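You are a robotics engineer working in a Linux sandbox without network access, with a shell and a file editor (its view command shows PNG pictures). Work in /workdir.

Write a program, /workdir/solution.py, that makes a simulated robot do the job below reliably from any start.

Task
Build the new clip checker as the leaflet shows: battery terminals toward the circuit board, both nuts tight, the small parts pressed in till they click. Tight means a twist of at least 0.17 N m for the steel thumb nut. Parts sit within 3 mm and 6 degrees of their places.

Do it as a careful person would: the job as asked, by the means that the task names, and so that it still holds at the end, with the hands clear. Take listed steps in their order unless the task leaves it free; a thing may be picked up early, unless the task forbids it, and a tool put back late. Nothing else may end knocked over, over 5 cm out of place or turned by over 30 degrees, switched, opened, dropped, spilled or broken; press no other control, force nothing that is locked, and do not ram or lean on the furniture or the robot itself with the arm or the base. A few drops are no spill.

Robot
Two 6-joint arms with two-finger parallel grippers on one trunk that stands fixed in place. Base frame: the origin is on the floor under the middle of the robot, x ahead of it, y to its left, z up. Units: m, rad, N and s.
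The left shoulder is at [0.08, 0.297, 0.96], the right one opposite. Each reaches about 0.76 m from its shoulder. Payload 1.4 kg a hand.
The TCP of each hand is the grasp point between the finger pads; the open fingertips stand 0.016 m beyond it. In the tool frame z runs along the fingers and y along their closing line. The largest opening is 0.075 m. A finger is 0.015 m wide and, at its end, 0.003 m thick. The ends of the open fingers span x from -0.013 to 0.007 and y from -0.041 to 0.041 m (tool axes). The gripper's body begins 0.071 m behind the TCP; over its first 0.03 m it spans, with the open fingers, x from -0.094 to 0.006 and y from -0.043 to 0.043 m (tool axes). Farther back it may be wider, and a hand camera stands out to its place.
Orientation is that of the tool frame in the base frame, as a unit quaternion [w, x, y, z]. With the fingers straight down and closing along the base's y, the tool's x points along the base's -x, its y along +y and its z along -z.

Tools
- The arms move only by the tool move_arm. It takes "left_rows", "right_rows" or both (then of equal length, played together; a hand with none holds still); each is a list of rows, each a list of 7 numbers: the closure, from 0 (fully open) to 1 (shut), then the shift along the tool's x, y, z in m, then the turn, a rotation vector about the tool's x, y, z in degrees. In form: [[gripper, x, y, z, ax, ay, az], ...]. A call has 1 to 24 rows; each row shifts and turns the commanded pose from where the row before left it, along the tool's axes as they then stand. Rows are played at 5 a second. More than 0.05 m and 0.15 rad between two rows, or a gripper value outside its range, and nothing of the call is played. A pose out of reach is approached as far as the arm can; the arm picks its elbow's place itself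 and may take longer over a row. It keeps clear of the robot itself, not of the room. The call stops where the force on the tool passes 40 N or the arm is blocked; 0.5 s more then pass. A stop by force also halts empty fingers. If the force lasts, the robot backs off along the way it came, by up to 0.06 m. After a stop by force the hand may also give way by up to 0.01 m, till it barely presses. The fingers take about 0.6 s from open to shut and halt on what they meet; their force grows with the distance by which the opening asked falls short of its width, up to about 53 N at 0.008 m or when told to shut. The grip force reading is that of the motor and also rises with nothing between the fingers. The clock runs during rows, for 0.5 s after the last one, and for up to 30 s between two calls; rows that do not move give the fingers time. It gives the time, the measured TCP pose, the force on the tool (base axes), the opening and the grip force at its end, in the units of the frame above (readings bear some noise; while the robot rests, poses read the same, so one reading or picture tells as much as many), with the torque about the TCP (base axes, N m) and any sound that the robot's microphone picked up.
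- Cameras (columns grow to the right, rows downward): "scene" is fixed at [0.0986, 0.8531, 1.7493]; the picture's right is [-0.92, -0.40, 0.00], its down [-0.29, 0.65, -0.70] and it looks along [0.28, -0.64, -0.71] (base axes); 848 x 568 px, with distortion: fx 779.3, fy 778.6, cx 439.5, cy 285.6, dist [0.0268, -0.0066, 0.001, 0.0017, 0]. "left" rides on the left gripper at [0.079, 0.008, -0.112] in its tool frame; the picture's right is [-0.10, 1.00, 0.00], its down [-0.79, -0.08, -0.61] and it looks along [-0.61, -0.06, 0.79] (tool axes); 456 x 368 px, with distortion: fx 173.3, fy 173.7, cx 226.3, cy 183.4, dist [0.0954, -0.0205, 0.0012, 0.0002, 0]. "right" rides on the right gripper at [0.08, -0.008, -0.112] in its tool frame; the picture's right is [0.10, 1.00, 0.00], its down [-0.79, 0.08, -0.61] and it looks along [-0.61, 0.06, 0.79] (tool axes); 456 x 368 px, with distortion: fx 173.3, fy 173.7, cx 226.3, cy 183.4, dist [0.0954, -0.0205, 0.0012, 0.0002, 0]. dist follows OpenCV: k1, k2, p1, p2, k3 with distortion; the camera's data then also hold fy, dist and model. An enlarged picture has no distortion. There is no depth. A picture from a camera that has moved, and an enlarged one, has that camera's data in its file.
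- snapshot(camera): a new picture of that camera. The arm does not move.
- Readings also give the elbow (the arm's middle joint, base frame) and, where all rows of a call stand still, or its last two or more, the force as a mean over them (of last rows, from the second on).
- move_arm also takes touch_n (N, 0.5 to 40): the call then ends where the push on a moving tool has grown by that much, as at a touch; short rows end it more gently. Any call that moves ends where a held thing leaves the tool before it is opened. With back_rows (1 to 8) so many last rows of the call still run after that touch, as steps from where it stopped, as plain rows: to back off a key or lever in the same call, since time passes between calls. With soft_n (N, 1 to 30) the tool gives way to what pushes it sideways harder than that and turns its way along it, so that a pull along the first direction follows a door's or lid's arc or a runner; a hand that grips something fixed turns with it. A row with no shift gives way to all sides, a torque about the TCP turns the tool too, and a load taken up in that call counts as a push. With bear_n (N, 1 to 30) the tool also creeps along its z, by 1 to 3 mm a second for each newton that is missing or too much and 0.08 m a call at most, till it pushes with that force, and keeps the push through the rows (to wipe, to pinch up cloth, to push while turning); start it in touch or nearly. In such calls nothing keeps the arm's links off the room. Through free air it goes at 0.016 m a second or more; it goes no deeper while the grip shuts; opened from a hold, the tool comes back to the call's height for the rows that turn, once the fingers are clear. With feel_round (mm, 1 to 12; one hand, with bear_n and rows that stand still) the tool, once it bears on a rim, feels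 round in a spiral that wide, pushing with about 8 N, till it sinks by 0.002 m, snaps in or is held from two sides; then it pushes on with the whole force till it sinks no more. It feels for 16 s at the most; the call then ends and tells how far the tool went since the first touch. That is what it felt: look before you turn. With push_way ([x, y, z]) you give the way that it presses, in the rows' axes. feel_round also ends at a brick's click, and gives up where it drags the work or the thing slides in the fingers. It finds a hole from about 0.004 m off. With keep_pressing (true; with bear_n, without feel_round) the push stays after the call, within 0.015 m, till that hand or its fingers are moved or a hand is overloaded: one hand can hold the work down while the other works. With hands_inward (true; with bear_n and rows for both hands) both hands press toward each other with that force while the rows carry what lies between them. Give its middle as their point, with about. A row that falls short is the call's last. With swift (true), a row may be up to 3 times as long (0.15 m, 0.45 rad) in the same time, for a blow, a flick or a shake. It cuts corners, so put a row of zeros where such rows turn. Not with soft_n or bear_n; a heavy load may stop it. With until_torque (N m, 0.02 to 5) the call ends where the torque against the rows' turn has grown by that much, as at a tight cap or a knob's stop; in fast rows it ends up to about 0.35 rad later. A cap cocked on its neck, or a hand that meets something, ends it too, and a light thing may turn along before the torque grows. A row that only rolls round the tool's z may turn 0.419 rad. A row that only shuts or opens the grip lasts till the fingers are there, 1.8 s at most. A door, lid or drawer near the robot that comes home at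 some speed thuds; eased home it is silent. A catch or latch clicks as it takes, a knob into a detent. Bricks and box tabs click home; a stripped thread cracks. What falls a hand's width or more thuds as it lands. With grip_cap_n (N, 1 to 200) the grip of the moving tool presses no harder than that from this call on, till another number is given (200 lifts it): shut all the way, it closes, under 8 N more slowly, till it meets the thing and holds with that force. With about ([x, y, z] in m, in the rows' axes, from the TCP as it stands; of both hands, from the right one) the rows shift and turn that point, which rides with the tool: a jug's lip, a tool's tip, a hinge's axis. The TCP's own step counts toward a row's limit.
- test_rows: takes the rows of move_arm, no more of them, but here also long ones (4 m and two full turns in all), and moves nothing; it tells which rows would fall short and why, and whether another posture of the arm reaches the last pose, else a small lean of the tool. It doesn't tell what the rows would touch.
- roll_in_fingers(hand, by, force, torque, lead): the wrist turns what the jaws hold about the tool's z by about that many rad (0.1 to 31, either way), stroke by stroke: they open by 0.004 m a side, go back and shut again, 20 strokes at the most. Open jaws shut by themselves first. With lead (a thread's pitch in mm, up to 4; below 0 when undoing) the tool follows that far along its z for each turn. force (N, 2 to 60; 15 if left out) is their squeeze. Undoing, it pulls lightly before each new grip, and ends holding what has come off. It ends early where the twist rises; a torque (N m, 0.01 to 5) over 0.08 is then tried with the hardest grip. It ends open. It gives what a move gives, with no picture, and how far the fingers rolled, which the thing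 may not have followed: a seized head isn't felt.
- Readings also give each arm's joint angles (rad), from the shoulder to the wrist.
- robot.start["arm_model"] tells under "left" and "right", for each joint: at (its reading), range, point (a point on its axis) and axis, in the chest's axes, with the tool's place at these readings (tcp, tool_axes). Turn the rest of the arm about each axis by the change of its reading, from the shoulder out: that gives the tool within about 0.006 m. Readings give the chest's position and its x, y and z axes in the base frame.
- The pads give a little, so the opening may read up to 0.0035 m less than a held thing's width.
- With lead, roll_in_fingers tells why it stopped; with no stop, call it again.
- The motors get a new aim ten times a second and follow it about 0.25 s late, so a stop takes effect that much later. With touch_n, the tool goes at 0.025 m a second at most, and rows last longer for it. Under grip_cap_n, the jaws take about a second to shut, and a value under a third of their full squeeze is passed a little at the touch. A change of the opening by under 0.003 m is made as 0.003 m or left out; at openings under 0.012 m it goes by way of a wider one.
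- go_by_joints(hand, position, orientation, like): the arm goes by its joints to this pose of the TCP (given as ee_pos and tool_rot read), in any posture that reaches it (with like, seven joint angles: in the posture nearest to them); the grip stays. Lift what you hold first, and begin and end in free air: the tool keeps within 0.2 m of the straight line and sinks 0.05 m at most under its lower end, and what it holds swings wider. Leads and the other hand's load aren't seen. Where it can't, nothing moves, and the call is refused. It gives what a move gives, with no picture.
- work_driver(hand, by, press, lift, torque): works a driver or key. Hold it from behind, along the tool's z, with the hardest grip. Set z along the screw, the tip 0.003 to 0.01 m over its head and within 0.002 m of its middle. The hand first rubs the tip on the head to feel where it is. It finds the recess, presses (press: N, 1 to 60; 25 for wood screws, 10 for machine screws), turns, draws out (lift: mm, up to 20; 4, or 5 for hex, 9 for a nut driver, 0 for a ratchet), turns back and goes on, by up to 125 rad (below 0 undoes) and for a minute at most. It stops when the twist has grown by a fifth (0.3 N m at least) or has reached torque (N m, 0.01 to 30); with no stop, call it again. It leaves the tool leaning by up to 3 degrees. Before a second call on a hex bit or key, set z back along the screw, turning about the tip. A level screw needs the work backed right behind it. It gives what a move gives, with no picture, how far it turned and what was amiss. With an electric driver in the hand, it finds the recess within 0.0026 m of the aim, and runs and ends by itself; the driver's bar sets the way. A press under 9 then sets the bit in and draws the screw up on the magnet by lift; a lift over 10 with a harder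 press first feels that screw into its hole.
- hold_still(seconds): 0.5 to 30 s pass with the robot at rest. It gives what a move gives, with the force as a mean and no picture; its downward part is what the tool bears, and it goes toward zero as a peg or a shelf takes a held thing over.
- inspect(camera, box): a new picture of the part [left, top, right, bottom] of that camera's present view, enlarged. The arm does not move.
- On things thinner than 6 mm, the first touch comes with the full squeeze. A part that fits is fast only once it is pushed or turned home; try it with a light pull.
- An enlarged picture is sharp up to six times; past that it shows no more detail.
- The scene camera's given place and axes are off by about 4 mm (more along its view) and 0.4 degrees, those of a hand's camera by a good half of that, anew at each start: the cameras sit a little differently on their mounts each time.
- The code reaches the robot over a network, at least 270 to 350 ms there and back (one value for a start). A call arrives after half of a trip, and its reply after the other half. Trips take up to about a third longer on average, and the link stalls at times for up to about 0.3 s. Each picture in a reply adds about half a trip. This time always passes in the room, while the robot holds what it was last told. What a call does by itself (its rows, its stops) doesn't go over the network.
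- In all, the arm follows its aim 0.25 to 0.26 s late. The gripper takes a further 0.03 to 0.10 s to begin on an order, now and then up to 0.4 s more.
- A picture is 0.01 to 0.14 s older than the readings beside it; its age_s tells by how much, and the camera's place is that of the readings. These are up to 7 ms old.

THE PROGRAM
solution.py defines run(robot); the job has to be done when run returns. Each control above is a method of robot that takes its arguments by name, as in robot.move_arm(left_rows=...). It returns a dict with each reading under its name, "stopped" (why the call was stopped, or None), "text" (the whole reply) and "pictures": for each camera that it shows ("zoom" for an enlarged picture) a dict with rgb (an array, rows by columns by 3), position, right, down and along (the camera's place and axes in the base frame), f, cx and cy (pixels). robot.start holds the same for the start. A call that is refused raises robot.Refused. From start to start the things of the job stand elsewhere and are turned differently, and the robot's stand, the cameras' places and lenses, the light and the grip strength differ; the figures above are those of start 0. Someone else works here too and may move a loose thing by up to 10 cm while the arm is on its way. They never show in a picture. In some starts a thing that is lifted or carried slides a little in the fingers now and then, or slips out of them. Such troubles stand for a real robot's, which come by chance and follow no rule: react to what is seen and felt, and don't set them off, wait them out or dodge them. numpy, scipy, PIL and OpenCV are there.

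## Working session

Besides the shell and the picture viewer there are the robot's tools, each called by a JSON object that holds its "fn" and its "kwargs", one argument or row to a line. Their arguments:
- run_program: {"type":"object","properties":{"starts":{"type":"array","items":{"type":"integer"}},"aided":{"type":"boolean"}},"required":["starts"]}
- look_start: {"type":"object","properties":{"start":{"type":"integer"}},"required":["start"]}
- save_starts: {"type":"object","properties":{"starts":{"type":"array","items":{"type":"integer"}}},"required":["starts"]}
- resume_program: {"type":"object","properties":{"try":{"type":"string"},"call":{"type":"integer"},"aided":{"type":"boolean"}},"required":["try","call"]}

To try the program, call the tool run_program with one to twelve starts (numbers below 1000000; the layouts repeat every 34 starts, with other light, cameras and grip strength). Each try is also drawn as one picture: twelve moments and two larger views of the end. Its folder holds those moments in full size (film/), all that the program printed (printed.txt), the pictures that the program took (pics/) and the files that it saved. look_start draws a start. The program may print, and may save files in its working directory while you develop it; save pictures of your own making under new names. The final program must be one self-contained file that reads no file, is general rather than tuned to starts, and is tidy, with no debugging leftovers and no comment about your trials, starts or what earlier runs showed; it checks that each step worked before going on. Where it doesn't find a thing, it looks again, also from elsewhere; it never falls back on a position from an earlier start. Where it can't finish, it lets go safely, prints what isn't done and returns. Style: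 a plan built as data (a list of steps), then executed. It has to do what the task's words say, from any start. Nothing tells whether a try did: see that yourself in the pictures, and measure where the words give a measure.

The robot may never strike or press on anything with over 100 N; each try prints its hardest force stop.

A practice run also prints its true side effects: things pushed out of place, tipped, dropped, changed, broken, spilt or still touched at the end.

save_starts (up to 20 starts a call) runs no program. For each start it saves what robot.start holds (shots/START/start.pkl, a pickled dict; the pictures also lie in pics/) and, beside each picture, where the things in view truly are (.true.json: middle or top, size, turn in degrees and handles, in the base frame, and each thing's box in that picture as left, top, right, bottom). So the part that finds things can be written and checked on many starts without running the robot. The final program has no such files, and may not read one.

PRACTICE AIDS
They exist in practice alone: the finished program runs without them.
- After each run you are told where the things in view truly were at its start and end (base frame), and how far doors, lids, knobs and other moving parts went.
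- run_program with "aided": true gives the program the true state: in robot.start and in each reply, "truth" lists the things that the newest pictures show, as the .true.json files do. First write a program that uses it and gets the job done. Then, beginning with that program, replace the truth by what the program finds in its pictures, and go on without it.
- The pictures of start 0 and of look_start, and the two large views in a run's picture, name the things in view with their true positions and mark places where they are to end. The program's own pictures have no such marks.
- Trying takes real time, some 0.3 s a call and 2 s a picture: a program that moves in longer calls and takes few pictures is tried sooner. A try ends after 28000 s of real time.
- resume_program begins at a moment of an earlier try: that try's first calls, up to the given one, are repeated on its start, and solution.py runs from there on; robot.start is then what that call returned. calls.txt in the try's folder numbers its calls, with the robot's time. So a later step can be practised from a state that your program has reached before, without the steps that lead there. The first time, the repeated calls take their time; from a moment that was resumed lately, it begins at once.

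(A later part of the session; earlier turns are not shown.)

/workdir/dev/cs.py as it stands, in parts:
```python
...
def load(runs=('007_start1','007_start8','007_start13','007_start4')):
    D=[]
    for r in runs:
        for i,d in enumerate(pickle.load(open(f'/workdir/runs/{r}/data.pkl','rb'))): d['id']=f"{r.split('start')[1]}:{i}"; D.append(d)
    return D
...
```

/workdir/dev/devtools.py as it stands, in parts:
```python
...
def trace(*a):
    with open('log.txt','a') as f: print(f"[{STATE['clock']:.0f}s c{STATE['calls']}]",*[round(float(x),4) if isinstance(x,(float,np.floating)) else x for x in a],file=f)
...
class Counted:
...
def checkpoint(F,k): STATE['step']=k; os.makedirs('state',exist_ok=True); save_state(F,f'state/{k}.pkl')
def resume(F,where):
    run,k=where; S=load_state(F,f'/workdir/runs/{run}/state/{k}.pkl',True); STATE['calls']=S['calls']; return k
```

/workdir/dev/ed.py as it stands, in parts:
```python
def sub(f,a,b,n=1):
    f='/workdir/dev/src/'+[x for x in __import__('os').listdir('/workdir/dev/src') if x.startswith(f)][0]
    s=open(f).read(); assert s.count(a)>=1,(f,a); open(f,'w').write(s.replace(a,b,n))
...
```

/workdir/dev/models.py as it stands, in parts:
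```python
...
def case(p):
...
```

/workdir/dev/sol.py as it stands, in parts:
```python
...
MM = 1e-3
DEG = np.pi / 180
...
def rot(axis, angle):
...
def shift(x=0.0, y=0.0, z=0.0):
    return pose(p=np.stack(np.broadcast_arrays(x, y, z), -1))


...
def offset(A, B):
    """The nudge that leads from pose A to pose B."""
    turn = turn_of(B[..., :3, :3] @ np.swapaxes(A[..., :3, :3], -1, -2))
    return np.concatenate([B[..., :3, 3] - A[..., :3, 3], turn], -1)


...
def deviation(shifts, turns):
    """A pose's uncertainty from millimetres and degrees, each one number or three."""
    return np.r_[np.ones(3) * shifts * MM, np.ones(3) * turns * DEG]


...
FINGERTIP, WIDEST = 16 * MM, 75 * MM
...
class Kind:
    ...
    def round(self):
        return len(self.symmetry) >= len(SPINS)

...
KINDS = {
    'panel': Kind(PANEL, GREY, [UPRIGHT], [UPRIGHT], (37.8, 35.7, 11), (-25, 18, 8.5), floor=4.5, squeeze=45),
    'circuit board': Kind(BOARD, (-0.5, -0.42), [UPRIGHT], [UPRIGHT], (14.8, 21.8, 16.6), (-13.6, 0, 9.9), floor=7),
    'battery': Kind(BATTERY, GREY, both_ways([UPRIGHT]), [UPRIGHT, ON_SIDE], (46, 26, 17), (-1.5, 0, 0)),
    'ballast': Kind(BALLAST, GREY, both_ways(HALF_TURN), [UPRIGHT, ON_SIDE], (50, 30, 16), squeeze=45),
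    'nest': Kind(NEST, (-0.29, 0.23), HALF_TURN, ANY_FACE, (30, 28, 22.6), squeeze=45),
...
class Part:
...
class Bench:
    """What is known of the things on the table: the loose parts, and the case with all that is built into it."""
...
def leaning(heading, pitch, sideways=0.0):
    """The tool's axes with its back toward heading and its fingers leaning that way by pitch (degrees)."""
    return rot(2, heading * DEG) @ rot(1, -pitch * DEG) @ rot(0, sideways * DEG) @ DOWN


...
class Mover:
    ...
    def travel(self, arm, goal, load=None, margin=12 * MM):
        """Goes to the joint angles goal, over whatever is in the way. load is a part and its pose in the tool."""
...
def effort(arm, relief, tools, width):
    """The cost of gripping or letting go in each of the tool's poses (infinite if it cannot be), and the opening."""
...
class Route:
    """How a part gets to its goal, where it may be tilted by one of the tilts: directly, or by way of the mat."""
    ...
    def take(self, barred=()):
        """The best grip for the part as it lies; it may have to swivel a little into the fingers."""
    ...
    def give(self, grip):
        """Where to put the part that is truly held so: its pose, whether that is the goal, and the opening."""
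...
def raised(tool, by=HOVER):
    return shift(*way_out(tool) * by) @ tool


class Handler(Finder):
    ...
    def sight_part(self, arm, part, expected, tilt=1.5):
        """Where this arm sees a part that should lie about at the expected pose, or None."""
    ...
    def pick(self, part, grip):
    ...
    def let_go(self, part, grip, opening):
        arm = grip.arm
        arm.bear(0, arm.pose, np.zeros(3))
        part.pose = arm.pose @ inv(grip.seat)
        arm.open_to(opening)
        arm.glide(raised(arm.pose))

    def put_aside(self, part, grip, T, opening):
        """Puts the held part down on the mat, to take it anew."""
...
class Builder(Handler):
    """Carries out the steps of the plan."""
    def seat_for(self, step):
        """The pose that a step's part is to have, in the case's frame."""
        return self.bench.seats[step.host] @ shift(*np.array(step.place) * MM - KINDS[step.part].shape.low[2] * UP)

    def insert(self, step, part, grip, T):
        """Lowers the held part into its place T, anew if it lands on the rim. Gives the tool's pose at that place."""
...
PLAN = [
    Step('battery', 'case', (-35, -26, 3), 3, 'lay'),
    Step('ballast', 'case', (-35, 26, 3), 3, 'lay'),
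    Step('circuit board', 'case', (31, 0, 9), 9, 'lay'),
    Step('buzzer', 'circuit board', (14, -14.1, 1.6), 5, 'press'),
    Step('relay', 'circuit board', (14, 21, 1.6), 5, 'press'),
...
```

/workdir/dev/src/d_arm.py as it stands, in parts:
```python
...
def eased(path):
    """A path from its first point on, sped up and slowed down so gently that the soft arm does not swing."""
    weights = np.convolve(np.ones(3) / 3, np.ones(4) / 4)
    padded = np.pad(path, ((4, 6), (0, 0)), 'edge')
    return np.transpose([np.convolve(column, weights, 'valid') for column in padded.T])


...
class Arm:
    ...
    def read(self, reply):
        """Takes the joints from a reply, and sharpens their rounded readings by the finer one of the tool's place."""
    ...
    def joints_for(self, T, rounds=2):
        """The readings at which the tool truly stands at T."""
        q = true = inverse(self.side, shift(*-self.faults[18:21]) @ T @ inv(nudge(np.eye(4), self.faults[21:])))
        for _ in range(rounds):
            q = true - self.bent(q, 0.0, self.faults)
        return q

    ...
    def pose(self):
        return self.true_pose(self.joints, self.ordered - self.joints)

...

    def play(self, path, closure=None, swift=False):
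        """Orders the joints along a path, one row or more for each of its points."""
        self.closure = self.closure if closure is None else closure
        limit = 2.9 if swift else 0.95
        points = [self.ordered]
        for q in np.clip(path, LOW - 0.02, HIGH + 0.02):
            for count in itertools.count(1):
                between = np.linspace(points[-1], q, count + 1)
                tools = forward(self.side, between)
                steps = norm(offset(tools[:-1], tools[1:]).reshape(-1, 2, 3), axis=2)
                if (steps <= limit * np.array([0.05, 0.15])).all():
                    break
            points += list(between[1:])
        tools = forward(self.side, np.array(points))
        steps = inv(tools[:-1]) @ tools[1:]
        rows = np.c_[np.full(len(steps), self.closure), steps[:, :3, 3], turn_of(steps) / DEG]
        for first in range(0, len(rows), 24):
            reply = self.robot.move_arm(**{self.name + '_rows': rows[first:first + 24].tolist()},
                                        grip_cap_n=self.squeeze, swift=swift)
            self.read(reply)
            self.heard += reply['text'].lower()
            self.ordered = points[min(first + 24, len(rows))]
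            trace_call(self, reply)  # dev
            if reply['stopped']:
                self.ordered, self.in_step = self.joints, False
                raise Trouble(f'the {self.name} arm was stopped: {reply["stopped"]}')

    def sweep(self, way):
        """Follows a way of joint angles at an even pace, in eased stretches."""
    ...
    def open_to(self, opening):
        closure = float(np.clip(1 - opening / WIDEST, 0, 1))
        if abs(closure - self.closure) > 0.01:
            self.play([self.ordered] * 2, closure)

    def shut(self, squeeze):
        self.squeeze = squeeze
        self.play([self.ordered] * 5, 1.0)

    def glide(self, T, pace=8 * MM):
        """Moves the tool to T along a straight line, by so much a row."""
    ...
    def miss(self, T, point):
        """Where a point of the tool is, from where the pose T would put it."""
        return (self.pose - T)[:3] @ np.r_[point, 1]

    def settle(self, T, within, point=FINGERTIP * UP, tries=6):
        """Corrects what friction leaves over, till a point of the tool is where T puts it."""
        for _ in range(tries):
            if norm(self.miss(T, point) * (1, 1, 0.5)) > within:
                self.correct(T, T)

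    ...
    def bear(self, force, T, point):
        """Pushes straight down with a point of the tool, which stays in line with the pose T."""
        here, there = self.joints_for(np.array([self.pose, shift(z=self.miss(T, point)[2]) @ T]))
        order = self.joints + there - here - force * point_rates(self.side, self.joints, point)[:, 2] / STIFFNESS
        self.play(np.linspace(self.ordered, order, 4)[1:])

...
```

```bash
cd /workdir; cut -c1-200 runs/026_start17/log.txt | head -60; echo; tail -30 runs/026_start19/log.txt | cut -c1-220
```

```text
[0s c2] STEP 0 battery cpu 0.4033
[0s c2] ROUTE battery right cost 3.2741 [0.59 1.04 1.65 0.  ] direct True lean 28.0004 opening 0.042 tip [-2.74  0.   -4.06]
[10s c5] fit1 sight battery pics [1] share 0.52 len 343 at [ 471.4 -163.   756. ] tilt 178.9 moved [-0.81  1.24 -0.81 -0.2   1.09 -0.24]
[22s c12]   at grip: miss [ 0.47 -0.54 -0.25 -0.03  0.08 -0.08] F [-3.5 -0.7  0. ]
[25s c13]   shut: opening 25.0 of 26.0 moved [-0.   -0.63 -1.07 -0.    0.14 -0.18] grip force 26.9
[28s c15] fit2 held battery pics [2] share 0.50 len 342 at [ 467.4 -163.8  789.9] tilt 177.4 moved [-0.58 -0.35 -4.26  0.41 -4.45  0.45] opening 0.025
[28s c15]   give True [468.95  66.26 761.2 ] tilt 0.0 lean 23.5558 opening 0.034 q [ 0.69  1.16  0.82  0.83  1.24 -0.84]
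[39s c19] fit3 held battery pics [3] share 0.49 len 316 at [467.1  64.2 786.5] tilt 174.9 moved [-0.43  0.43  3.37 -0.34  4.2  -0.29] opening 0.025
[39s c20] fit4 case pics [4] share 0.41 len 1537 at [494.8  33.7 748.6] tilt 0.2 moved [-0.33  2.35 -1.09  0.24  0.06  0.14]
[44s c22] fit5 held battery pics [5] share 0.52 len 318 at [465.9  67.3 765.1] tilt 179.1 moved [ 0.57 -0.13 -0.86  0.1   0.25 -0.23] opening 0.025
[44s c23] fit6 case pics [6] share 0.37 len 1169 at [494.5  32.7 748.7] tilt 0.1 moved [-0.6   1.32 -1.   -0.03  0.14  0.16]
[53s c30]     lower [ 1.   -1.64  7.48] lag -4.7849 F [-1.  -0.8 -0.3]
[54s c31]     lower [1.19 1.22 9.54] lag -1.1127 F [4.6 1.3 0.5]
[55s c32]     lower [ 1.85 -0.41  6.56] lag -2.5437 F [-7.6 -4.8  0.5]
[56s c33]     lower [ 1.84 -0.59  6.93] lag -0.9268 F [ 8.6  7.  -0.9]
[58s c34]     lower [-0.3   0.59  6.82] lag -0.2736 F [ 3.3  2.  -1.1]
[59s c35]     lower [-0.73  0.48  5.37] lag -0.2692 F [-4.4 -3.3 -0.4]
[60s c36]     lower [-0.63  0.11  4.35] lag 0.2093 F [-8.4 -5.9  1.9]
[61s c37]     lower [-0.82  0.36  4.43] lag 1.8041 F [-2.9 -3.   1.2]
[62s c38]     lower [-0.95  1.12  4.45] lag 3.2054 F [1.7 0.1 2.5]
[63s c39]     lower [ 0.39 -0.24  4.56] lag 4.8043 F [-3.7 -3.5  1.6]
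[64s c40]     lower [ 0.49 -0.29  4.63] lag 6.3924 F [-2.2 -1.2  2.4]
[65s c41]     lower [ 0.69 -0.38  4.22] lag 7.5801 F [-2.8 -2.1  2.3]
[65s c42] fit7 held battery pics [7] share 0.51 len 316 at [468.9  67.4 764.3] tilt 179.4 moved [-0.14  0.05  0.27 -0.38 -0.11  0.12] opening 0.025
[65s c43] fit8 case pics [8] share 0.36 len 1126 at [495.3  32.6 748.5] tilt 0.0 moved [ 0.15  1.25 -1.21  0.02 -0.02  0.12]
[65s c43]   lowered 4.2179 by picture [ 0.06 -0.09  4.3  -0.58  0.08 -0.02]
[69s c45] fit9 held battery pics [9] share 0.50 len 318 at [466.2  63.9 763.4] tilt 178.8 moved [ 0.83 -0.05 -1.17  0.04  0.41 -0.09] opening 0.025
[69s c46] fit10 case pics [10] share 0.38 len 1100 at [493.7  32.6 748.9] tilt 0.2 moved [-1.36  1.24 -0.78 -0.05  0.17  0.17]
[79s c53]     lower [-1.56  3.5   8.32] lag -0.2902 F [-8.7 -6.6  0.9]
[80s c54]     lower [-2.5   1.4   5.23] lag -2.0172 F [ 5.9  3.4 -0.6]
[81s c55]     lower [-0.82  0.18  5.45] lag -0.9281 F [-1.6 -0.8  0.8]
[82s c56]     lower [0.21 0.95 6.3 ] lag 1.0768 F [ 7.2  5.1 -1.7]
[83s c57]     lower [0.14 0.9  5.92] lag 2.2725 F [2.6 1.9 1.6]
[84s c58]     lower [0.25 0.99 5.5 ] lag 3.3774 F [-5.6 -4.4  0. ]
[85s c59]     lower [0.53 1.32 5.51] lag 4.9617 F [1.8 1.  1.6]
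[86s c60]     lower [0.88 1.16 5.35] lag 6.3232 F [-0.8 -0.5  0.9]
[88s c61]     lower [1.15 1.01 5.21] lag 7.7153 F [2.9 3.3 2.2]
[88s c62] fit11 held battery pics [11] share 0.48 len 315 at [468.6  69.7 765.1] tilt 179.3 moved [-0.79  0.08  1.08 -0.26 -0.4   0.06] opening 0.025
[88s c63] fit12 case pics [12] share 0.38 len 1182 at [494.6  32.5 748.7] tilt 0.2 moved [-0.54  1.13 -1.04 -0.06  0.17  0.23]
[88s c63]   lowered 5.2065 by picture [-2.38  0.29  4.9  -0.22  0.65 -0.  ]
[92s c65] fit13 held battery pics [13] share 0.52 len 318 at [465.8  65.9 764.7] tilt 179.5 moved [ 0.13 -0.03 -0.22  0.29  0.05 -0.08] opening 0.025
[92s c66] fit14 case pics [14] share 0.37 len 1148 at [493.7  32.7 748.7] tilt 0.2 moved [-1.4   1.34 -1.04 -0.16  0.19  0.26]
[101s c73]     lower [-1.06 -0.7   4.63] lag -2.1059 F [-11.3  -7.2   1.3]
[102s c74]     lower [-0.88  0.38  4.84] lag -0.7901 F [-3.  -2.1 -0.5]
[103s c75]     lower [-0.15  0.11  4.85] lag 0.2895 F [-1.2 -0.9  0.4]
[104s c76]     lower [ 0.31 -0.05  4.19] lag 1.2301 F [-11.2  -8.6   2. ]
[106s c77]     lower [-0.22  0.87  4.63] lag 3.0228 F [-2.6 -2.7  1.7]
[107s c78]     lower [0.6  0.29 4.93] lag 4.7805 F [1.6 1.5 2.2]
[108s c79]     lower [0.58 0.27 4.55] lag 5.8993 F [-4.9 -3.6  4.3]
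[109s c80]     lower [0.43 0.32 4.49] lag 7.3496 F [2.8 1.4 3.3]
[109s c81] fit15 held battery pics [15] share 0.49 len 316 at [467.8  68.1 764.5] tilt 179.7 moved [-0.14  0.05  0.25 -0.14 -0.08  0.11] opening 0.025
[109s c82] fit16 case pics [16] share 0.37 len 1165 at [494.3  33.4 748.8] tilt 0.2 moved [-0.83  2.01 -0.89 -0.07  0.16  0.21]
[109s c82]   lowered 4.4863 by picture [ 0.11 -0.21  4.14 -0.1   0.07 -0.15]
[113s c84] fit17 held battery pics [17] share 0.52 len 318 at [467.1  65.5 764.3] tilt 179.3 moved [ 0.07 -0.04 -0.12  0.1   0.04 -0.09] opening 0.025
[113s c85] fit18 case pics [18] share 0.37 len 1144 at [494.2  32.5 748.9] tilt 0.2 moved [-0.9   1.15 -0.81 -0.13  0.15  0.17]
[119s c89]     lower [ 0.18 -0.56  6.8 ] lag -6.1432 F [1.8 0.8 0.6]
[120s c90]     lower [ 0.82 -0.74  6.88] lag -4.559 F [-2.3 -2.1 -0.2]
[121s c91]     lower [0.99 0.04 7.13] lag -2.7435 F [ 0.6  0.  -0.4]
[122s c92]     lower [0.44 1.49 6.86] lag -1.7671 F [1.3 1.8 0.3]
[123s c93]     lower [-0.22  1.4   6.55] lag -1.0752 F [-7.8 -6.3  0. ]

[164s c89] fit18 case pics [18] share 0.53 len 2337 at [527.8  35.2 749.9] tilt 0.2 moved [ 0.15  1.26  0.21 -0.2  -0.13  0.01]
[164s c89] RESULT battery [-2.55 -0.32  3.93  0.12  2.98 -0.12]
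[164s c89] STEP 1 ballast cpu 22.232
[164s c89] ROUTE ballast right cost 11.1752 [1.79 1.99 7.4  0.  ] direct True lean 43.3832 opening 0.046 tip [-2.38  0.    5.33]
[184s c95] fit19 sight ballast pics [19] share 0.57 len 279 at [644.4  -7.4 752.8] tilt 15.3 moved [-1.1   3.12  0.83  0.49 -0.03 -0.37]
[193s c100]   at grip: miss [ 0.72  0.35  0.55  0.11  0.14 -0.2 ] F [-3.1 -1.6  1. ]
[195s c101]   shut: opening 29.5 of 30.0 moved [ 0.05 -0.18 -1.47 -0.17 -0.01 -0.06] grip force 41.0
[198s c103] fit20 held ballast pics [20] share 0.60 len 260 at [637.8 -14.7 772.4] tilt 14.4 moved [-2.81  1.35 -2.36  2.36 -3.81  1.55] opening 0.0295
[198s c103]   give False [395.  -73.  757.7] tilt 0.0 lean 51.189 opening 0.046 q [ 0.83  0.5   2.45 -0.55  2.18  0.61]
[222s c108] fit21 held ballast pics [21] share 0.52 len 270 at [388.5 -77.5 788.6] tilt 1.8 moved [-0.3  -0.02 -1.9   0.18 -3.08 -0.22] opening 0.0295
[227s c110]     lower [-2.02  0.32  5.15] lag 0.1825 F [-1.6  0.9  4.1]
[228s c111]     lower [0.88 1.43 4.82] lag 1.3752 F [-1.1 -0.3  2.5]
[229s c112]     lower [0.88 1.45 4.81] lag 2.8638 F [-3.5 -0.7  4.3]
[230s c113]     lower [1.62 2.21 4.42] lag 4.0864 F [-2.8 -0.4  4.2]
[231s c114]     lower [1.59 2.11 4.42] lag 5.7589 F [-5.6 -1.8  0.8]
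[232s c115]     lower [1.82 2.1  4.14] lag 7.0142 F [-7.5 -4.   5.5]
[238s c119] fit22 sight ballast pics [22] share 0.56 len 286 at [397.2 -69.4 756.8] tilt 0.2 moved [ 0.57  1.63 -5.02 -0.14  0.07  2.95]
[238s c119] ROUTE ballast left cost 3.7769 [0.3  0.43 3.05 0.  ] direct True lean 20.0 opening 0.046 tip [ 0.34  0.   -0.94]
[252s c123] fit23 sight ballast pics [23] share 0.11 len 266 at [418.2 -55.3 764.1] tilt 1.1 moved [20.92 14.11  6.39  1.11  0.13  3.37]
[252s c123] Traceback (most recent call last):
  File "solution.py", line 1606, in run
    F.carry_out(step)
    ~~~~~~~~~~~^^^^^^
  File "solution.py", line 1539, in carry_out
    self.pick(part, grip)
    ~~~~~~~~~^^^^^^^^^^^^
  File "solution.py", line 1455, in pick
    raise Trouble(f'the {part.name} is not where it was')
<run_path>.Trouble: the ballast is not where it was
```

```bash
cd /workdir; cat dev/fs.py; python3 dev/fs.py 026_start17 7 8 15 16; ls runs/026_start17 runs/026_start17/film | head -40; grep -v '    lower' runs/026_start1/log.txt | cut -c1-200 | head -30
```

```text
"""fs.py RUN n1 n2 ... : sheet of fit overlays -> dev/v.png"""
import sys,glob,cv2,numpy as np
def sheet(files,out='/workdir/dev/v.png',h=300,W=1500):
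    rows=[[]]
    for f in files:
        im=cv2.imread(f); s=min(h/im.shape[0],500/im.shape[1]); im=cv2.resize(im,None,fx=s,fy=s,interpolation=cv2.INTER_AREA if s<1 else cv2.INTER_CUBIC)
        im=np.pad(im,((0,h-im.shape[0]+2),(0,3),(0,0))); cv2.putText(im,f.split('/')[-1][:-4],(3,14),0,0.5,(0,255,255),1)
        if sum(i.shape[1] for i in rows[-1])+im.shape[1]>W: rows.append([])
        rows[-1].append(im)
    rows=[np.hstack(r) for r in rows]; w=max(r.shape[1] for r in rows)
    cv2.imwrite(out,np.vstack([np.pad(r,((0,0),(0,w-r.shape[1]),(0,0))) for r in rows]))
if __name__=='__main__':
    run=sorted(glob.glob(f'/workdir/runs/{sys.argv[1]}*'))[0]
    sheet([f for n in sys.argv[2:] for f in sorted(glob.glob(f'{run}/fits/{n}_*.jpg'))])
runs/026_start17:
calls.txt
film
film.png
fits
log.txt
pics
printed.txt
seen
solution.py
state

runs/026_start17/film:
00_0s.png
01_15s.png
02_28s.png
03_44s.png
04_54s.png
05_65s.png
06_77s.png
07_88s.png
08_98s.png
09_109s.png
10_122s.png
11_134s.png
[0s c4] fit1 case pics [1] share 0.52 len 3803 at [464.7   9.2 767.3] tilt 3.8
[12s c6] fit2 fingers pics [2] share 0.67 len 305 at [410.2 106.8 920.9] tilt 135.2
[68s c28] calibrated left 11 rms [0.49 0.56 0.54 2.88 2.27 1.93] faults [-2.28 -3.59  3.3  60.39 20.41 43.15  0.   18.41 -9.22 68.84  8.68 -0.   -1.48  0.57  0.81 -0.07  0.14 -0.52 -0.    0.   -2.6  -
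[91s c33] fit3 fingers pics [14] share 0.63 len 300 at [472.1  -6.  871.8] tilt 160.3
[154s c57] calibrated right 11 rms [0.58 0.67 0.8  2.34 3.41 2.47] faults [-10.5   -6.61   9.41  -5.15  14.57 -32.06   0.    16.33   9.6   46.95  31.01  -0.    -1.33  -1.49   0.8   -0.08  -0.21  -0.72
[241s c99] lead panel 0.60 [457.82 213.61 749.44]
[241s c99] lead circuit board 0.57 [563.33 -41.18 744.85]
[241s c99] lead ballast 0.68 [223.43 -71.26 747.79]
[241s c99] lead nest 0.59 [282.63 198.85 759.25]
[241s c99] lead battery 0.53 [470.63 -84.32 757.84]
[241s c99] lead nut 0.61 [478.85 300.62 747.81]
[241s c99] lead nut 0.56 [332.08 171.56 757.04]
[241s c99] lead buzzer 0.67 [ 337.85 -129.14  755.73]
[241s c99] lead rocker 0.48 [347.23  64.36 756.93]
[241s c99] lead orange lens 0.70 [ 266.69 -144.7   755.38]
[241s c99] lead relay 0.50 [ 503.69 -197.87  763.31]
[241s c99] lead red lens 0.60 [ 380.86 -166.75  756.9 ]
[241s c99] lead key top 0.50 [253.9  108.63 760.06]
[241s c99] lead green lens 0.55 [ 569.63 -255.87  746.28]
[281s c103] fit4 nut pics [46, 47] share 0.59 len 220 at [475.7 302.6 746.1] tilt 0.7 lead nut ways [0.29] rivals {'rocker': 0.23, 'buzzer': 0.3}
[298s c108] fit5 panel pics [48, 49] share 0.56 len 2576 at [459.1 215.2 747.6] tilt 0.2 lead panel ways [] rivals {}
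[309s c112] fit6 nest pics [50, 51] share 0.57 len 246 at [279.8 198.9 756.2] tilt 0.3 lead nest ways [0.64 0.54 0.33] rivals {}
[322s c117] fit7 nut pics [52, 53] share 0.62 len 205 at [331.7 171.8 757.1] tilt 0.3 lead nut ways [0.69] rivals {'rocker': 0.2, 'buzzer': 0.26}
[338s c122] fit8 key top pics [54, 55] share 0.61 len 133 at [251.9 106.6 757.4] tilt 0.5 lead key top ways [0.05 0.01] rivals {}
[353s c127] fit9 rocker pics [56, 57] share 0.51 len 210 at [347.1  64.8 754.9] tilt 0.5 lead rocker ways [0.68 0.64 0.43] rivals {'buzzer': 0.35}
[378s c135] fit10 circuit board pics [58, 59] share 0.50 len 1204 at [564.7 -39.  741.8] tilt 8.8 lead circuit board ways [] rivals {}
[400s c141] fit11 ballast pics [60, 61] share 0.57 len 408 at [224.9 -72.  751.8] tilt 10.5 lead ballast ways [] rivals {'battery': 0.51}
[417s c147] fit12 battery pics [62, 63] share 0.63 len 376 at [469.5 -83.2 750.8] tilt 0.8 lead battery ways [] rivals {}
[428s c151] fit13 buzzer pics [64, 65] share 0.73 len 89 at [ 337.  -130.1  755.7] tilt 0.1 lead buzzer ways [0.78 0.24 0.2 ] rivals {}
[439s c155] fit14 orange lens pics [66, 67] share 0.62 len 90 at [ 265.5 -144.6  757.4] tilt 89.0 lead orange lens ways [0.36] rivals {}
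```

View /workdir/dev/v.png

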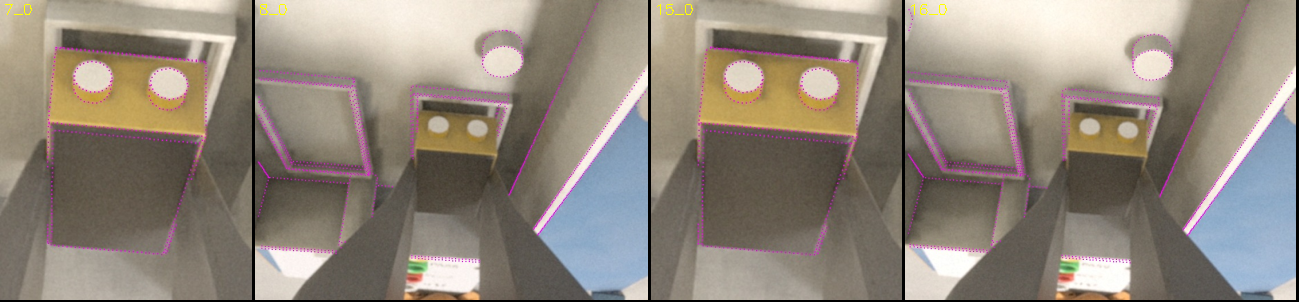

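```bash
cd /workdir; cat runs/026_start17/printed.txt | head; ls runs/026_start17/pics | head -5; tail -3 runs/026_start17/calls.txt | cut -c1-300; grep -v '    lower' runs/026_start1/log.txt | cut -c1-200 | sed -n '34,70p'; cat dev/tr.py; python3 -c "
import json,glob
f=glob.glob('/workdir/shots/17/pics/*scene*.true.json')[0]
print(open(f).read()[:1500])"
```

```text
failed
000_left.json
000_left.png
000_right.json
000_right.png
000_scene.json
101 132.1 s move_arm
102 132.4 s inspect
103 133.2 s inspect
[482s c171] missing []
[482s c171] STEP 0 battery cpu 86.4705
[482s c171] ROUTE battery right cost 2.8745 [1.   0.87 1.   0.  ] direct True lean 20.0011 opening 0.042 tip [-0.47  0.   -2.82]
[492s c175] fit18 sight battery pics [74] share 0.58 len 344 at [470.1 -82.5 755. ] tilt 178.6 moved [ 0.07  0.71 -3.19  0.54  1.29  0.05]
[499s c178]   at grip: miss [ 0.04  1.01  0.23 -0.19  0.1   0.29] F [-0.4 -0.6  0.9]
[502s c179]   shut: opening 25.2 of 26.0 moved [-0.76  1.61 -1.56 -0.08  0.34  0.09] grip force 28.8
[505s c181] fit19 held battery pics [75] share 0.62 len 308 at [470.8 -80.8 787.7] tilt 178.6 moved [-1.7  -0.01 -1.87  0.69 -0.82 -0.19] opening 0.0252
[505s c181]   give True [418.02  64.63 761.2 ] tilt 0.0 lean 19.1937 opening 0.034 q [ 0.75  1.04  1.04  0.82  1.3  -0.77]
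[515s c185] fit20 held battery pics [76] share 0.57 len 311 at [418.9  63.6 798.6] tilt 179.3 moved [ 0.28  0.07 -0.54 -0.29  0.22 -0.12] opening 0.0252
[515s c186] fit21 case pics [77] share 0.43 len 1579 at [443.1  30.7 748.9] tilt 0.9 moved [-0.87  1.16 -0.78  0.89 -0.01 -0.03]
[519s c188] fit22 held battery pics [78] share 0.56 len 312 at [415.7  65.4 767.5] tilt 179.4 moved [ 0.24 -0.2  -0.35  0.07  0.18  0.22] opening 0.0252
[519s c189] fit23 case pics [79] share 0.44 len 1251 at [442.5  31.3 749.8] tilt 0.4 moved [-1.45  1.7   0.07  0.27  0.25  0.06]
[534s c202] fit24 held battery pics [80] share 0.56 len 308 at [417.   66.6 766.2] tilt 179.5 moved [-0.02  0.    0.01 -0.11 -0.    0.12] opening 0.0252
[534s c203] fit25 case pics [81] share 0.39 len 1233 at [443.2  32.  750.3] tilt 0.7 moved [-0.69  2.45  0.59  0.63 -0.39  0.08]
[534s c203]   lowered 4.6303 by picture [ 0.25 -0.18  4.19 -0.65 -0.18 -0.02]
[537s c205] fit26 held battery pics [82] share 0.55 len 305 at [418.7  67.4 772.1] tilt 179.7 moved [-0.03 -0.    0.03 -0.01 -0.04  0.02] opening 0.0252
[537s c206] fit27 case pics [83] share 0.45 len 1322 at [442.8  31.8 750. ] tilt 0.4 moved [-1.1   2.24  0.32  0.37  0.16  0.12]
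[550s c218] fit28 held battery pics [84] share 0.57 len 305 at [416.5  66.8 766. ] tilt 179.6 moved [-0.01 -0.01  0.03 -0.02  0.01 -0.02] opening 0.0252
[550s c219] fit29 case pics [85] share 0.43 len 1229 at [443.   32.3 750.6] tilt 0.4 moved [-0.88  2.78  0.91  0.4   0.02 -0.02]
[550s c219]   lowered 4.1612 by picture [ 0.48 -0.65  3.6  -0.03 -0.03  0.1 ]
[554s c221] fit30 held battery pics [86] share 0.56 len 308 at [416.7  66.7 768.6] tilt 179.8 moved [ 0.04 -0.03 -0.08  0.18 -0.01  0.07] opening 0.0252
[554s c222] fit31 case pics [87] share 0.44 len 1252 at [443.5  32.3 750.8] tilt 0.3 moved [-0.47  2.75  1.06  0.3   0.06  0.15]
[568s c235] fit32 held battery pics [88] share 0.55 len 306 at [417.2  69.  767.1] tilt 179.4 moved [-0.13  0.05  0.23 -0.2  -0.09 -0.04] opening 0.0252
[568s c236] fit33 case pics [89] share 0.44 len 1260 at [442.9  32.5 750.6] tilt 0.3 moved [-1.03  2.89  0.94  0.28  0.01 -0.03]
[568s c236]   lowered 4.8262 by picture [-1.52  0.19  4.81 -0.06  0.35  0.36]
[572s c238] fit34 held battery pics [90] share 0.56 len 307 at [417.1  67.5 770.9] tilt 179.5 moved [ 0.08 -0.02 -0.15  0.14  0.01  0.  ] opening 0.0252
[572s c239] fit35 case pics [91] share 0.44 len 1289 at [443.3  31.6 749.5] tilt 0.4 moved [-0.63  2.07 -0.24  0.35  0.16  0.03]
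[585s c251] fit36 held battery pics [92] share 0.56 len 306 at [417.7  67.  766.9] tilt 179.4 moved [ 0.02  0.   -0.02 -0.1   0.05 -0.  ] opening 0.0252
[585s c252] fit37 case pics [93] share 0.43 len 1223 at [444.1  32.  751.3] tilt 0.4 moved [0.22 2.47 1.57 0.39 0.12 0.01]
[585s c252]   lowered 5.6539 by picture [ 0.03 -0.53  3.84 -0.01  0.22 -0.06]
[585s c252] Traceback (most recent call last):
  File "solution.py", line 1606, in run
    F.carry_out(step)
    ~~~~~~~~~~~^^^^^^
  File "solution.py", line 1546, in carry_out
    tool, point = self.insert(step, part, grip, T)
                  ~~~~~~~~~~~^^^^^^^^^^^^^^^^^^^^^
import json,glob
def things(i):
    out=[]
    for c in ('scene','left','right'):
        for t in json.load(open(f'/workdir/shots/{i}/pics/000_{c}.true.json'))['things']:
            if not any(o['name']==t['name'] and o['centre']==t['centre'] for o in out): out.append(t)
    return out

OFF={'checker case':(0,0),'assembly board':(0.045,0),'folded blue t-shirt':(0.06,0.379),'folded green t-shirt':(0.054,0.374),'orange t-shirt':(0.047,-0.371)}
def case_xy(th):
    for t in th:
        if t['name'] in OFF:
            x,y=t['centre'][0]+OFF[t['name']][0],t['centre'][1]+OFF[t['name']][1]
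            return round(round((x-0.457)/0.05)*0.05+0.457,3),round(round((y-0.03)/0.05)*0.05+0.03,3)
PARTS=['ballast block','block battery','circuit board','checker panel','plug-in relay','buzzer','test nest','rocker unit','test key top','orange lamp lens','green lamp lens','red lamp lens','steel thumb nut']
def parts(i): return [t for t in things(i) if t['name'] in PARTS]
def start_no():
    import os
    return int(os.getcwd().split('start')[-1])
{"time_s": 0.0, "things": [{"name": "ballast block", "centre": [0.306, -0.05, 0.757], "size": [0.05, 0.03, 0.016], "yaw": 71.0, "tilt": 26, "foot_top_z": [0.739, 0.774], "box": [459, 429, 503, 472]}, {"name": "block battery", "centre": [0.484, -0.163, 0.758], "size": [0.049, 0.026, 0.017], "yaw": 179.0, "tilt": 0, "foot_top_z": [0.75, 0.767], "box": [579, 333, 607, 371]}, {"name": "circuit board", "centre": [0.547, -0.108, 0.759], "size": [0.056, 0.088, 0.019], "yaw": -90.0, "tilt": 0, "foot_top_z": [0.75, 0.769], "box": [537, 275, 589, 338]}, {"name": "checker panel", "centre": [0.519, 0.228, 0.757], "size": [0.16, 0.12, 0.015], "yaw": 174.0, "tilt": 0, "foot_top_z": [0.75, 0.765], "box": [278, 207, 398, 322]}, {"name": "plug-in relay", "centre": [0.286, 0.003, 0.747], "size": [0.015, 0.019, 0.018], "yaw": -168.0, "tilt": 90, "foot_top_z": [0.74, 0.755], "box": [428, 445, 447, 466]}, {"name": "buzzer", "centre": [0.365, -0.083, 0.758], "size": [0.016, 0.016, 0.016], "yaw": 63.0, "tilt": 0, "foot_top_z": [0.75, 0.766], "box": [509, 408, 522, 423]}, {"name": "test nest", "centre": [0.318, 0.291, 0.758], "size": [0.03, 0.028, 0.023], "yaw": -66.0, "tilt": 24, "foot_top_z": [0.739, 0.776], "box": [230, 355, 260, 385]}, {"name": "rocker unit", "centre": [0.456, -0.097, 0.759], "size": [0.022, 0.015, 0.018], "yaw": 163.0, "tilt": 0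, "foot_top_z": [0.75, 0.768], "box": [532, 348, 551, 369]}, {"name": "test key top", "centre": [0.364, 0.309, 0.749], "size": [0.018, 0.018, 0.017], "y
```

View /workdir/runs/026_start17/film.png

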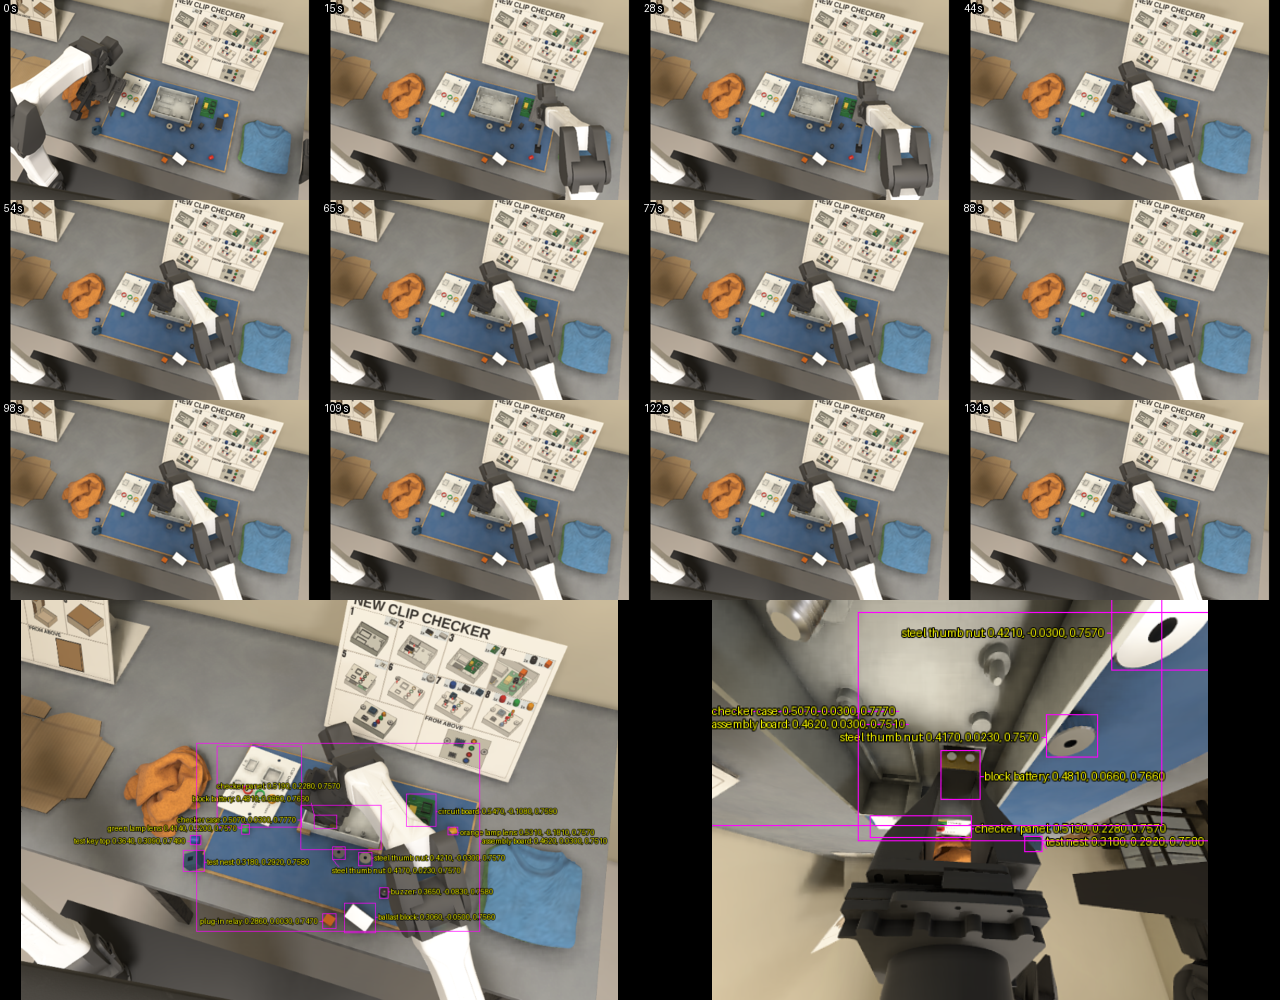

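```bash
cd /workdir; python3 - <<'E'
import pickle,cv2,numpy as np
ims=[]
for r,n in (('026_start8',7),('026_start8',11),('026_start8',13),('026_start8',14),('026_start8',24),('026_start8',28)):
    d=pickle.load(open(f'runs/{r}/seen/{n}.pkl','rb')); im=(255*(d['rgb']/255.)**0.6).astype(np.uint8)
    im=cv2.resize(im,None,fx=1.15,fy=1.15,interpolation=cv2.INTER_CUBIC); ims.append(im[:420,:520,::-1])
cv2.imwrite('dev/v.png',np.vstack([np.hstack(ims[:3]),np.hstack(ims[3:])]))
E
```

```text
(no output)
```

View /workdir/dev/v.png

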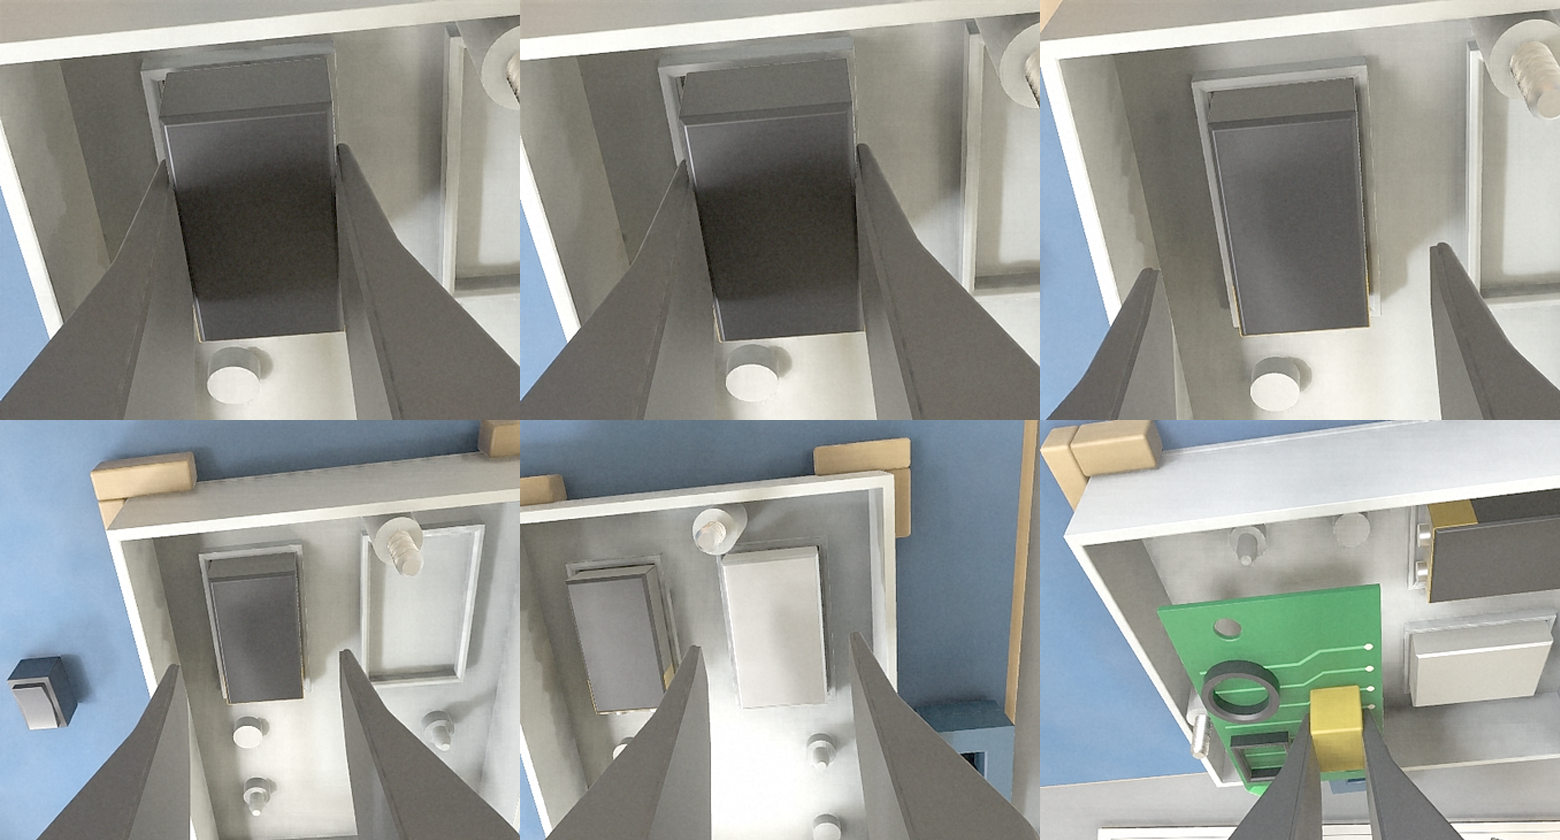

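```bash
cd /workdir/dev
cat ed.py; cat build.py; python3 - <<'E'
from ed import *
sub('d_','''    def play(self, path, closure=None, swift=False):
        """Orders the joints along a path, one row or more for each of its points."""
        self.closure = self.closure if closure is None else closure
        limit = 2.9 if swift else 0.95
''','''    def play(self, path, closure=None, **options):
        """Orders the joints along a path, one row or more for each of its points."""
        self.closure = self.closure if closure is None else closure
''')
sub('d_','''if (steps <= limit * np.array([0.05, 0.15])).all():''','''if (steps <= (0.047, 0.142)).all():''')
sub('d_','''grip_cap_n=self.squeeze, swift=swift)''','''grip_cap_n=self.squeeze, **options)''')
E
grep -n swift src/*.py
cat > x_nut.py <<'E'
def turning_grip(lean):
    R = leaning(0, lean)
    tip = np.array([0.145 * lean - 2.3, 0, 6 * abs(R[2, 0]) - 3.5]) * MM
    return pose(R, tip - R @ (0.5 * MM, 0, FINGERTIP))
YAWS=-np.arange(72)*5*DEG
def best_stroke(F,part,T):
    relief=F.bench.relief(part); out=[]
    for arm in F.arms:
        for lean in range(-20,56,5):
            seats=pose(rot(2,YAWS))@turning_grip(lean)
            cost=effort(arm,relief,T@seats,24.4*MM)[0]
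            ok=np.tile(np.isfinite(cost),2); runs=[(np.argmin(np.r_[ok[k:k+37],False]),k) for k in range(72)]
            n,k=max(runs,key=lambda r:(r[0],-np.roll(cost,-r[1])[:r[0]].sum())); 
            if n: out.append((n*5,round(float(np.roll(cost,-k)[:n].mean()),1),arm,lean,np.roll(seats,-k,0)[:n]))
    trace('strokes',[(int(o[0]),o[1],o[2].name[0],o[3]) for o in out])
    return max(out,key=lambda o:o[0]/(1+0.08*o[1]))
def truth():
    r=STATE['last']; return [(t['centre'],t['yaw'],t['tilt']) for t in (STATE.get('truth') or []) if 'nut' in t['name'] and t['centre'][2]>0.78]
def run(robot):
    import traceback
    class Spy(Counted):
        def __getattr__(s,n):
            f=Counted.__getattr__(s,n)
            def g(**k):
                r=f(**k)
                if r.get('truth'): STATE['truth']=r['truth']['things'] if isinstance(r['truth'],dict) else r['truth']
                return r
            return g
    robot=Spy(robot)
    F=Builder(robot,Bench([Part(n) for n in list(KINDS)+['nut']])); bench=F.bench
    try:
        resume(F,RESUME); step=PLAN[6]
        part=max((p for p in bench.parts if p.name=='nut'),key=lambda p:p.pose[2,2]); seat=F.seat_for(step)
        for _ in range(5):
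            route=Route(F.arms,bench,part,bench.case@shift(z=0.012)@seat,(3,)); grip=route.take(); arm=grip.arm
            trace('ROUTE',arm.name,route.cost,route.direct)
            F.pick(part,grip); T,final,opening=route.give(grip)
            if final: break
            F.put_aside(part,grip,T,opening)
        T=shift(z=-0.012)@T
        tool,foot=F.insert(step,part,grip,T); trace('truth',truth()); checkpoint(F,100)
        arm.bear(3,tool,foot); trace('bear 3',arm.miss(tool,foot)*1e3)
        F.let_go(part,grip,opening)
        T=bench.case@seat; part.pose=shift(z=part.pose[2,3]-T[2,3])@T
        seen=F.sight_part(arm,part,part.pose,4); trace('truth',truth()); checkpoint(F,101)
        _,_,arm,lean,seats=best_stroke(F,part,T); trace('stroke',arm.name,lean,len(seats))
        F.travel(arm,arm.joints_for(raised(part.pose@seats[0]))); arm.open_to(0.0364)
        seen=F.sight_part(arm,part,part.pose,2); axis=shift(*(seen-part.pose)[:3,3])@part.pose
        arm.glide(axis@seats[0],4*MM); arm.settle(axis@seats[0],1*MM)
        for k in range(14):
            arm.shut(200); w=arm.opening
            q=arm.joints_for(axis@seats); z0=arm.pose[2,3]
            try: arm.play(eased(np.r_[[arm.ordered],q[2::2]]),until_torque=0.25)
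            except Trouble as t: trace('STOP',t)
            trace('stroke',k,'w',w*1e3,arm.opening*1e3,'miss',offset(axis@seats[-1],arm.pose)/deviation(1,1),'F',arm.force,'M',arm.moment)
            arm.open_to(0.0364)
            arm.sweep(np.r_[[arm.ordered],q[::-1]]); arm.settle(axis@seats[0],1.5*MM,tries=3)
            seen=F.sight_part(arm,part,axis,1); trace('truth',truth(),'height',None if seen is None else (seen-T)[2,3]*1e3)
            if seen is not None: axis=shift(z=np.clip((seen-axis)[2,3],-0.003,0.001))@axis
        arm.glide(raised(arm.pose))
    except Exception: trace(traceback.format_exc()); print('failed')
RESUME=('026_start8',6)
E
python3 build.py x_nut.py; python3 -c "
import pickle; print(pickle.load(open('/workdir/runs/026_start8/state/6.pkl','rb'))['calls'])"; tail -2 ../runs/026_start8/calls.txt
```

```text
def sub(f,a,b,n=1):
    f='/workdir/dev/src/'+[x for x in __import__('os').listdir('/workdir/dev/src') if x.startswith(f)][0]
    s=open(f).read(); assert s.count(a)>=1,(f,a); open(f,'w').write(s.replace(a,b,n))
def cut(f,a,b,new):
    """replace from the start of a up to (not including) b; b=None: to the end"""
    f='/workdir/dev/src/'+[x for x in __import__('os').listdir('/workdir/dev/src') if x.startswith(f)][0]
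    s=open(f).read(); i=s.index(a); j=len(s) if b is None else s.index(b,i+1); open(f,'w').write(s[:i]+new+s[j:])
import sys,glob,re
"""build.py [final | tail.py]"""
arg=sys.argv[1] if len(sys.argv)>1 else ''
src='\n\n'.join(open(f).read().strip('\n')+'\n' for f in sorted(glob.glob('/workdir/dev/src/*.py')))
if arg=='final': src=''.join(l for l in src.splitlines(True) if not l.rstrip().endswith('# dev'))
else:
    src=src.replace("\nMM = 1e-3","\nimport sys; sys.path.insert(0, '/workdir/dev')\nfrom devtools import *\nMM = 1e-3",1)
    open('/workdir/dev/sol.py','w').write(src)
    if arg and arg!='lib': src+='\n\n'+open(arg).read()
compile(src,'solution.py','exec')
if arg!='lib': open('/workdir/solution.py','w').write(src)
print(len(src.splitlines()),'lines')
1653 lines
358 559.0 s inspect
359 559.8 s inspectTraceback (most recent call last):
  File "<string>", line 2, in <module>
    import pickle; print(pickle.load(open('/workdir/runs/026_start8/state/6.pkl','rb'))['calls'])
                                     ~~~~^^^^^^^^^^^^^^^^^^^^^^^^^^^^^^^^^^^^^^^^^^^^^
FileNotFoundError: [Errno 2] No such file or directory: '/workdir/runs/026_start8/state/6.pkl'
```

```bash
cd /workdir; ls runs/026_start8/state runs/026_start8; cat runs/026_start8/printed.txt; tail -5 runs/026_start8/log.txt | cut -c1-200; tail -22 runs/026_start8/solution.py
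```

```text
runs/026_start8:
calls.txt
film
film.png
fits
log.txt
pics
printed.txt
seen
solution.py
state

runs/026_start8/state:
0.pkl
1.pkl
14.pkl
2.pkl
3.pkl
4.pkl
5.pkl
solution.py:1538: RuntimeWarning: invalid value encountered in arccos
  trace('ROUTE', part.name, grip.arm.name, 'cost', route.cost, route.parts, 'direct', route.direct, 'lean', np.arccos(-(part.pose @ grip.approach)[2, 2]) / DEG, 'opening', grip.opening, 'tip', move(grip.seat, FINGERTIP * UP) * 1e3)  # dev
[551s c354] fit70 case pics [70] share 0.57 len 533 at [462.  129.4 749.9] tilt 1.3 moved [ 0.12  0.79  0.16  1.28 -0.02  0.01]
[551s c354]   lowered 1.201 by picture [ 0.1   0.67 -0.1   0.22 -1.39 -0.06]
[559s c358] fit71 sight panel pics [71] share 0.61 len 2193 at [462.7 127.9 787.7] tilt 0.5 moved [ 0.81 -0.65  1.03 -0.12 -0.46 -0.07]
[559s c359] fit72 case pics [72] share 0.68 len 163 at [461.6 129.2 750.8] tilt 0.3 moved [-0.37  0.62  1.15  0.01  0.3  -0.13]
[559s c359] RESULT panel [ 1.25  0.99 -0.11  0.77 -0.14  0.06]
    Step('green lens', 'panel', (22, 12, 3), 5, 'press'),
    Step('orange lens', 'panel', (22, 40, 3), 5, 'press'),
]


def run(robot):
    import traceback
    robot=Counted(robot)
    F=Builder(robot,Bench([Part(n) for n in list(KINDS)+['nut']])); cache=f'/workdir/cache/{start_no()}.pkl'
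    try:
        first=0
        if RESUME: first=resume(F,RESUME)
        elif os.path.exists(cache): load_state(F,cache)
        else:
            F.get_bearings(); missing=F.search(F.bench.parts,F.survey_places()[::-1]); trace('missing',[p.name for p in missing]); save_state(F,cache)
        for k,step in enumerate(PLAN):
            if k<first or k not in STEPS: continue
            trace('STEP',k,step.part,'cpu',time.process_time()); checkpoint(F,k)
            F.carry_out(step)
        checkpoint(F,k+1)
    except Exception: trace(traceback.format_exc()); print('failed')
RESUME=None; STEPS=range(6)
```

```bash
cd /workdir; cp runs/026_start8/state/14.pkl runs/026_start8/state/6.pkl
```

```text
(no output)
```

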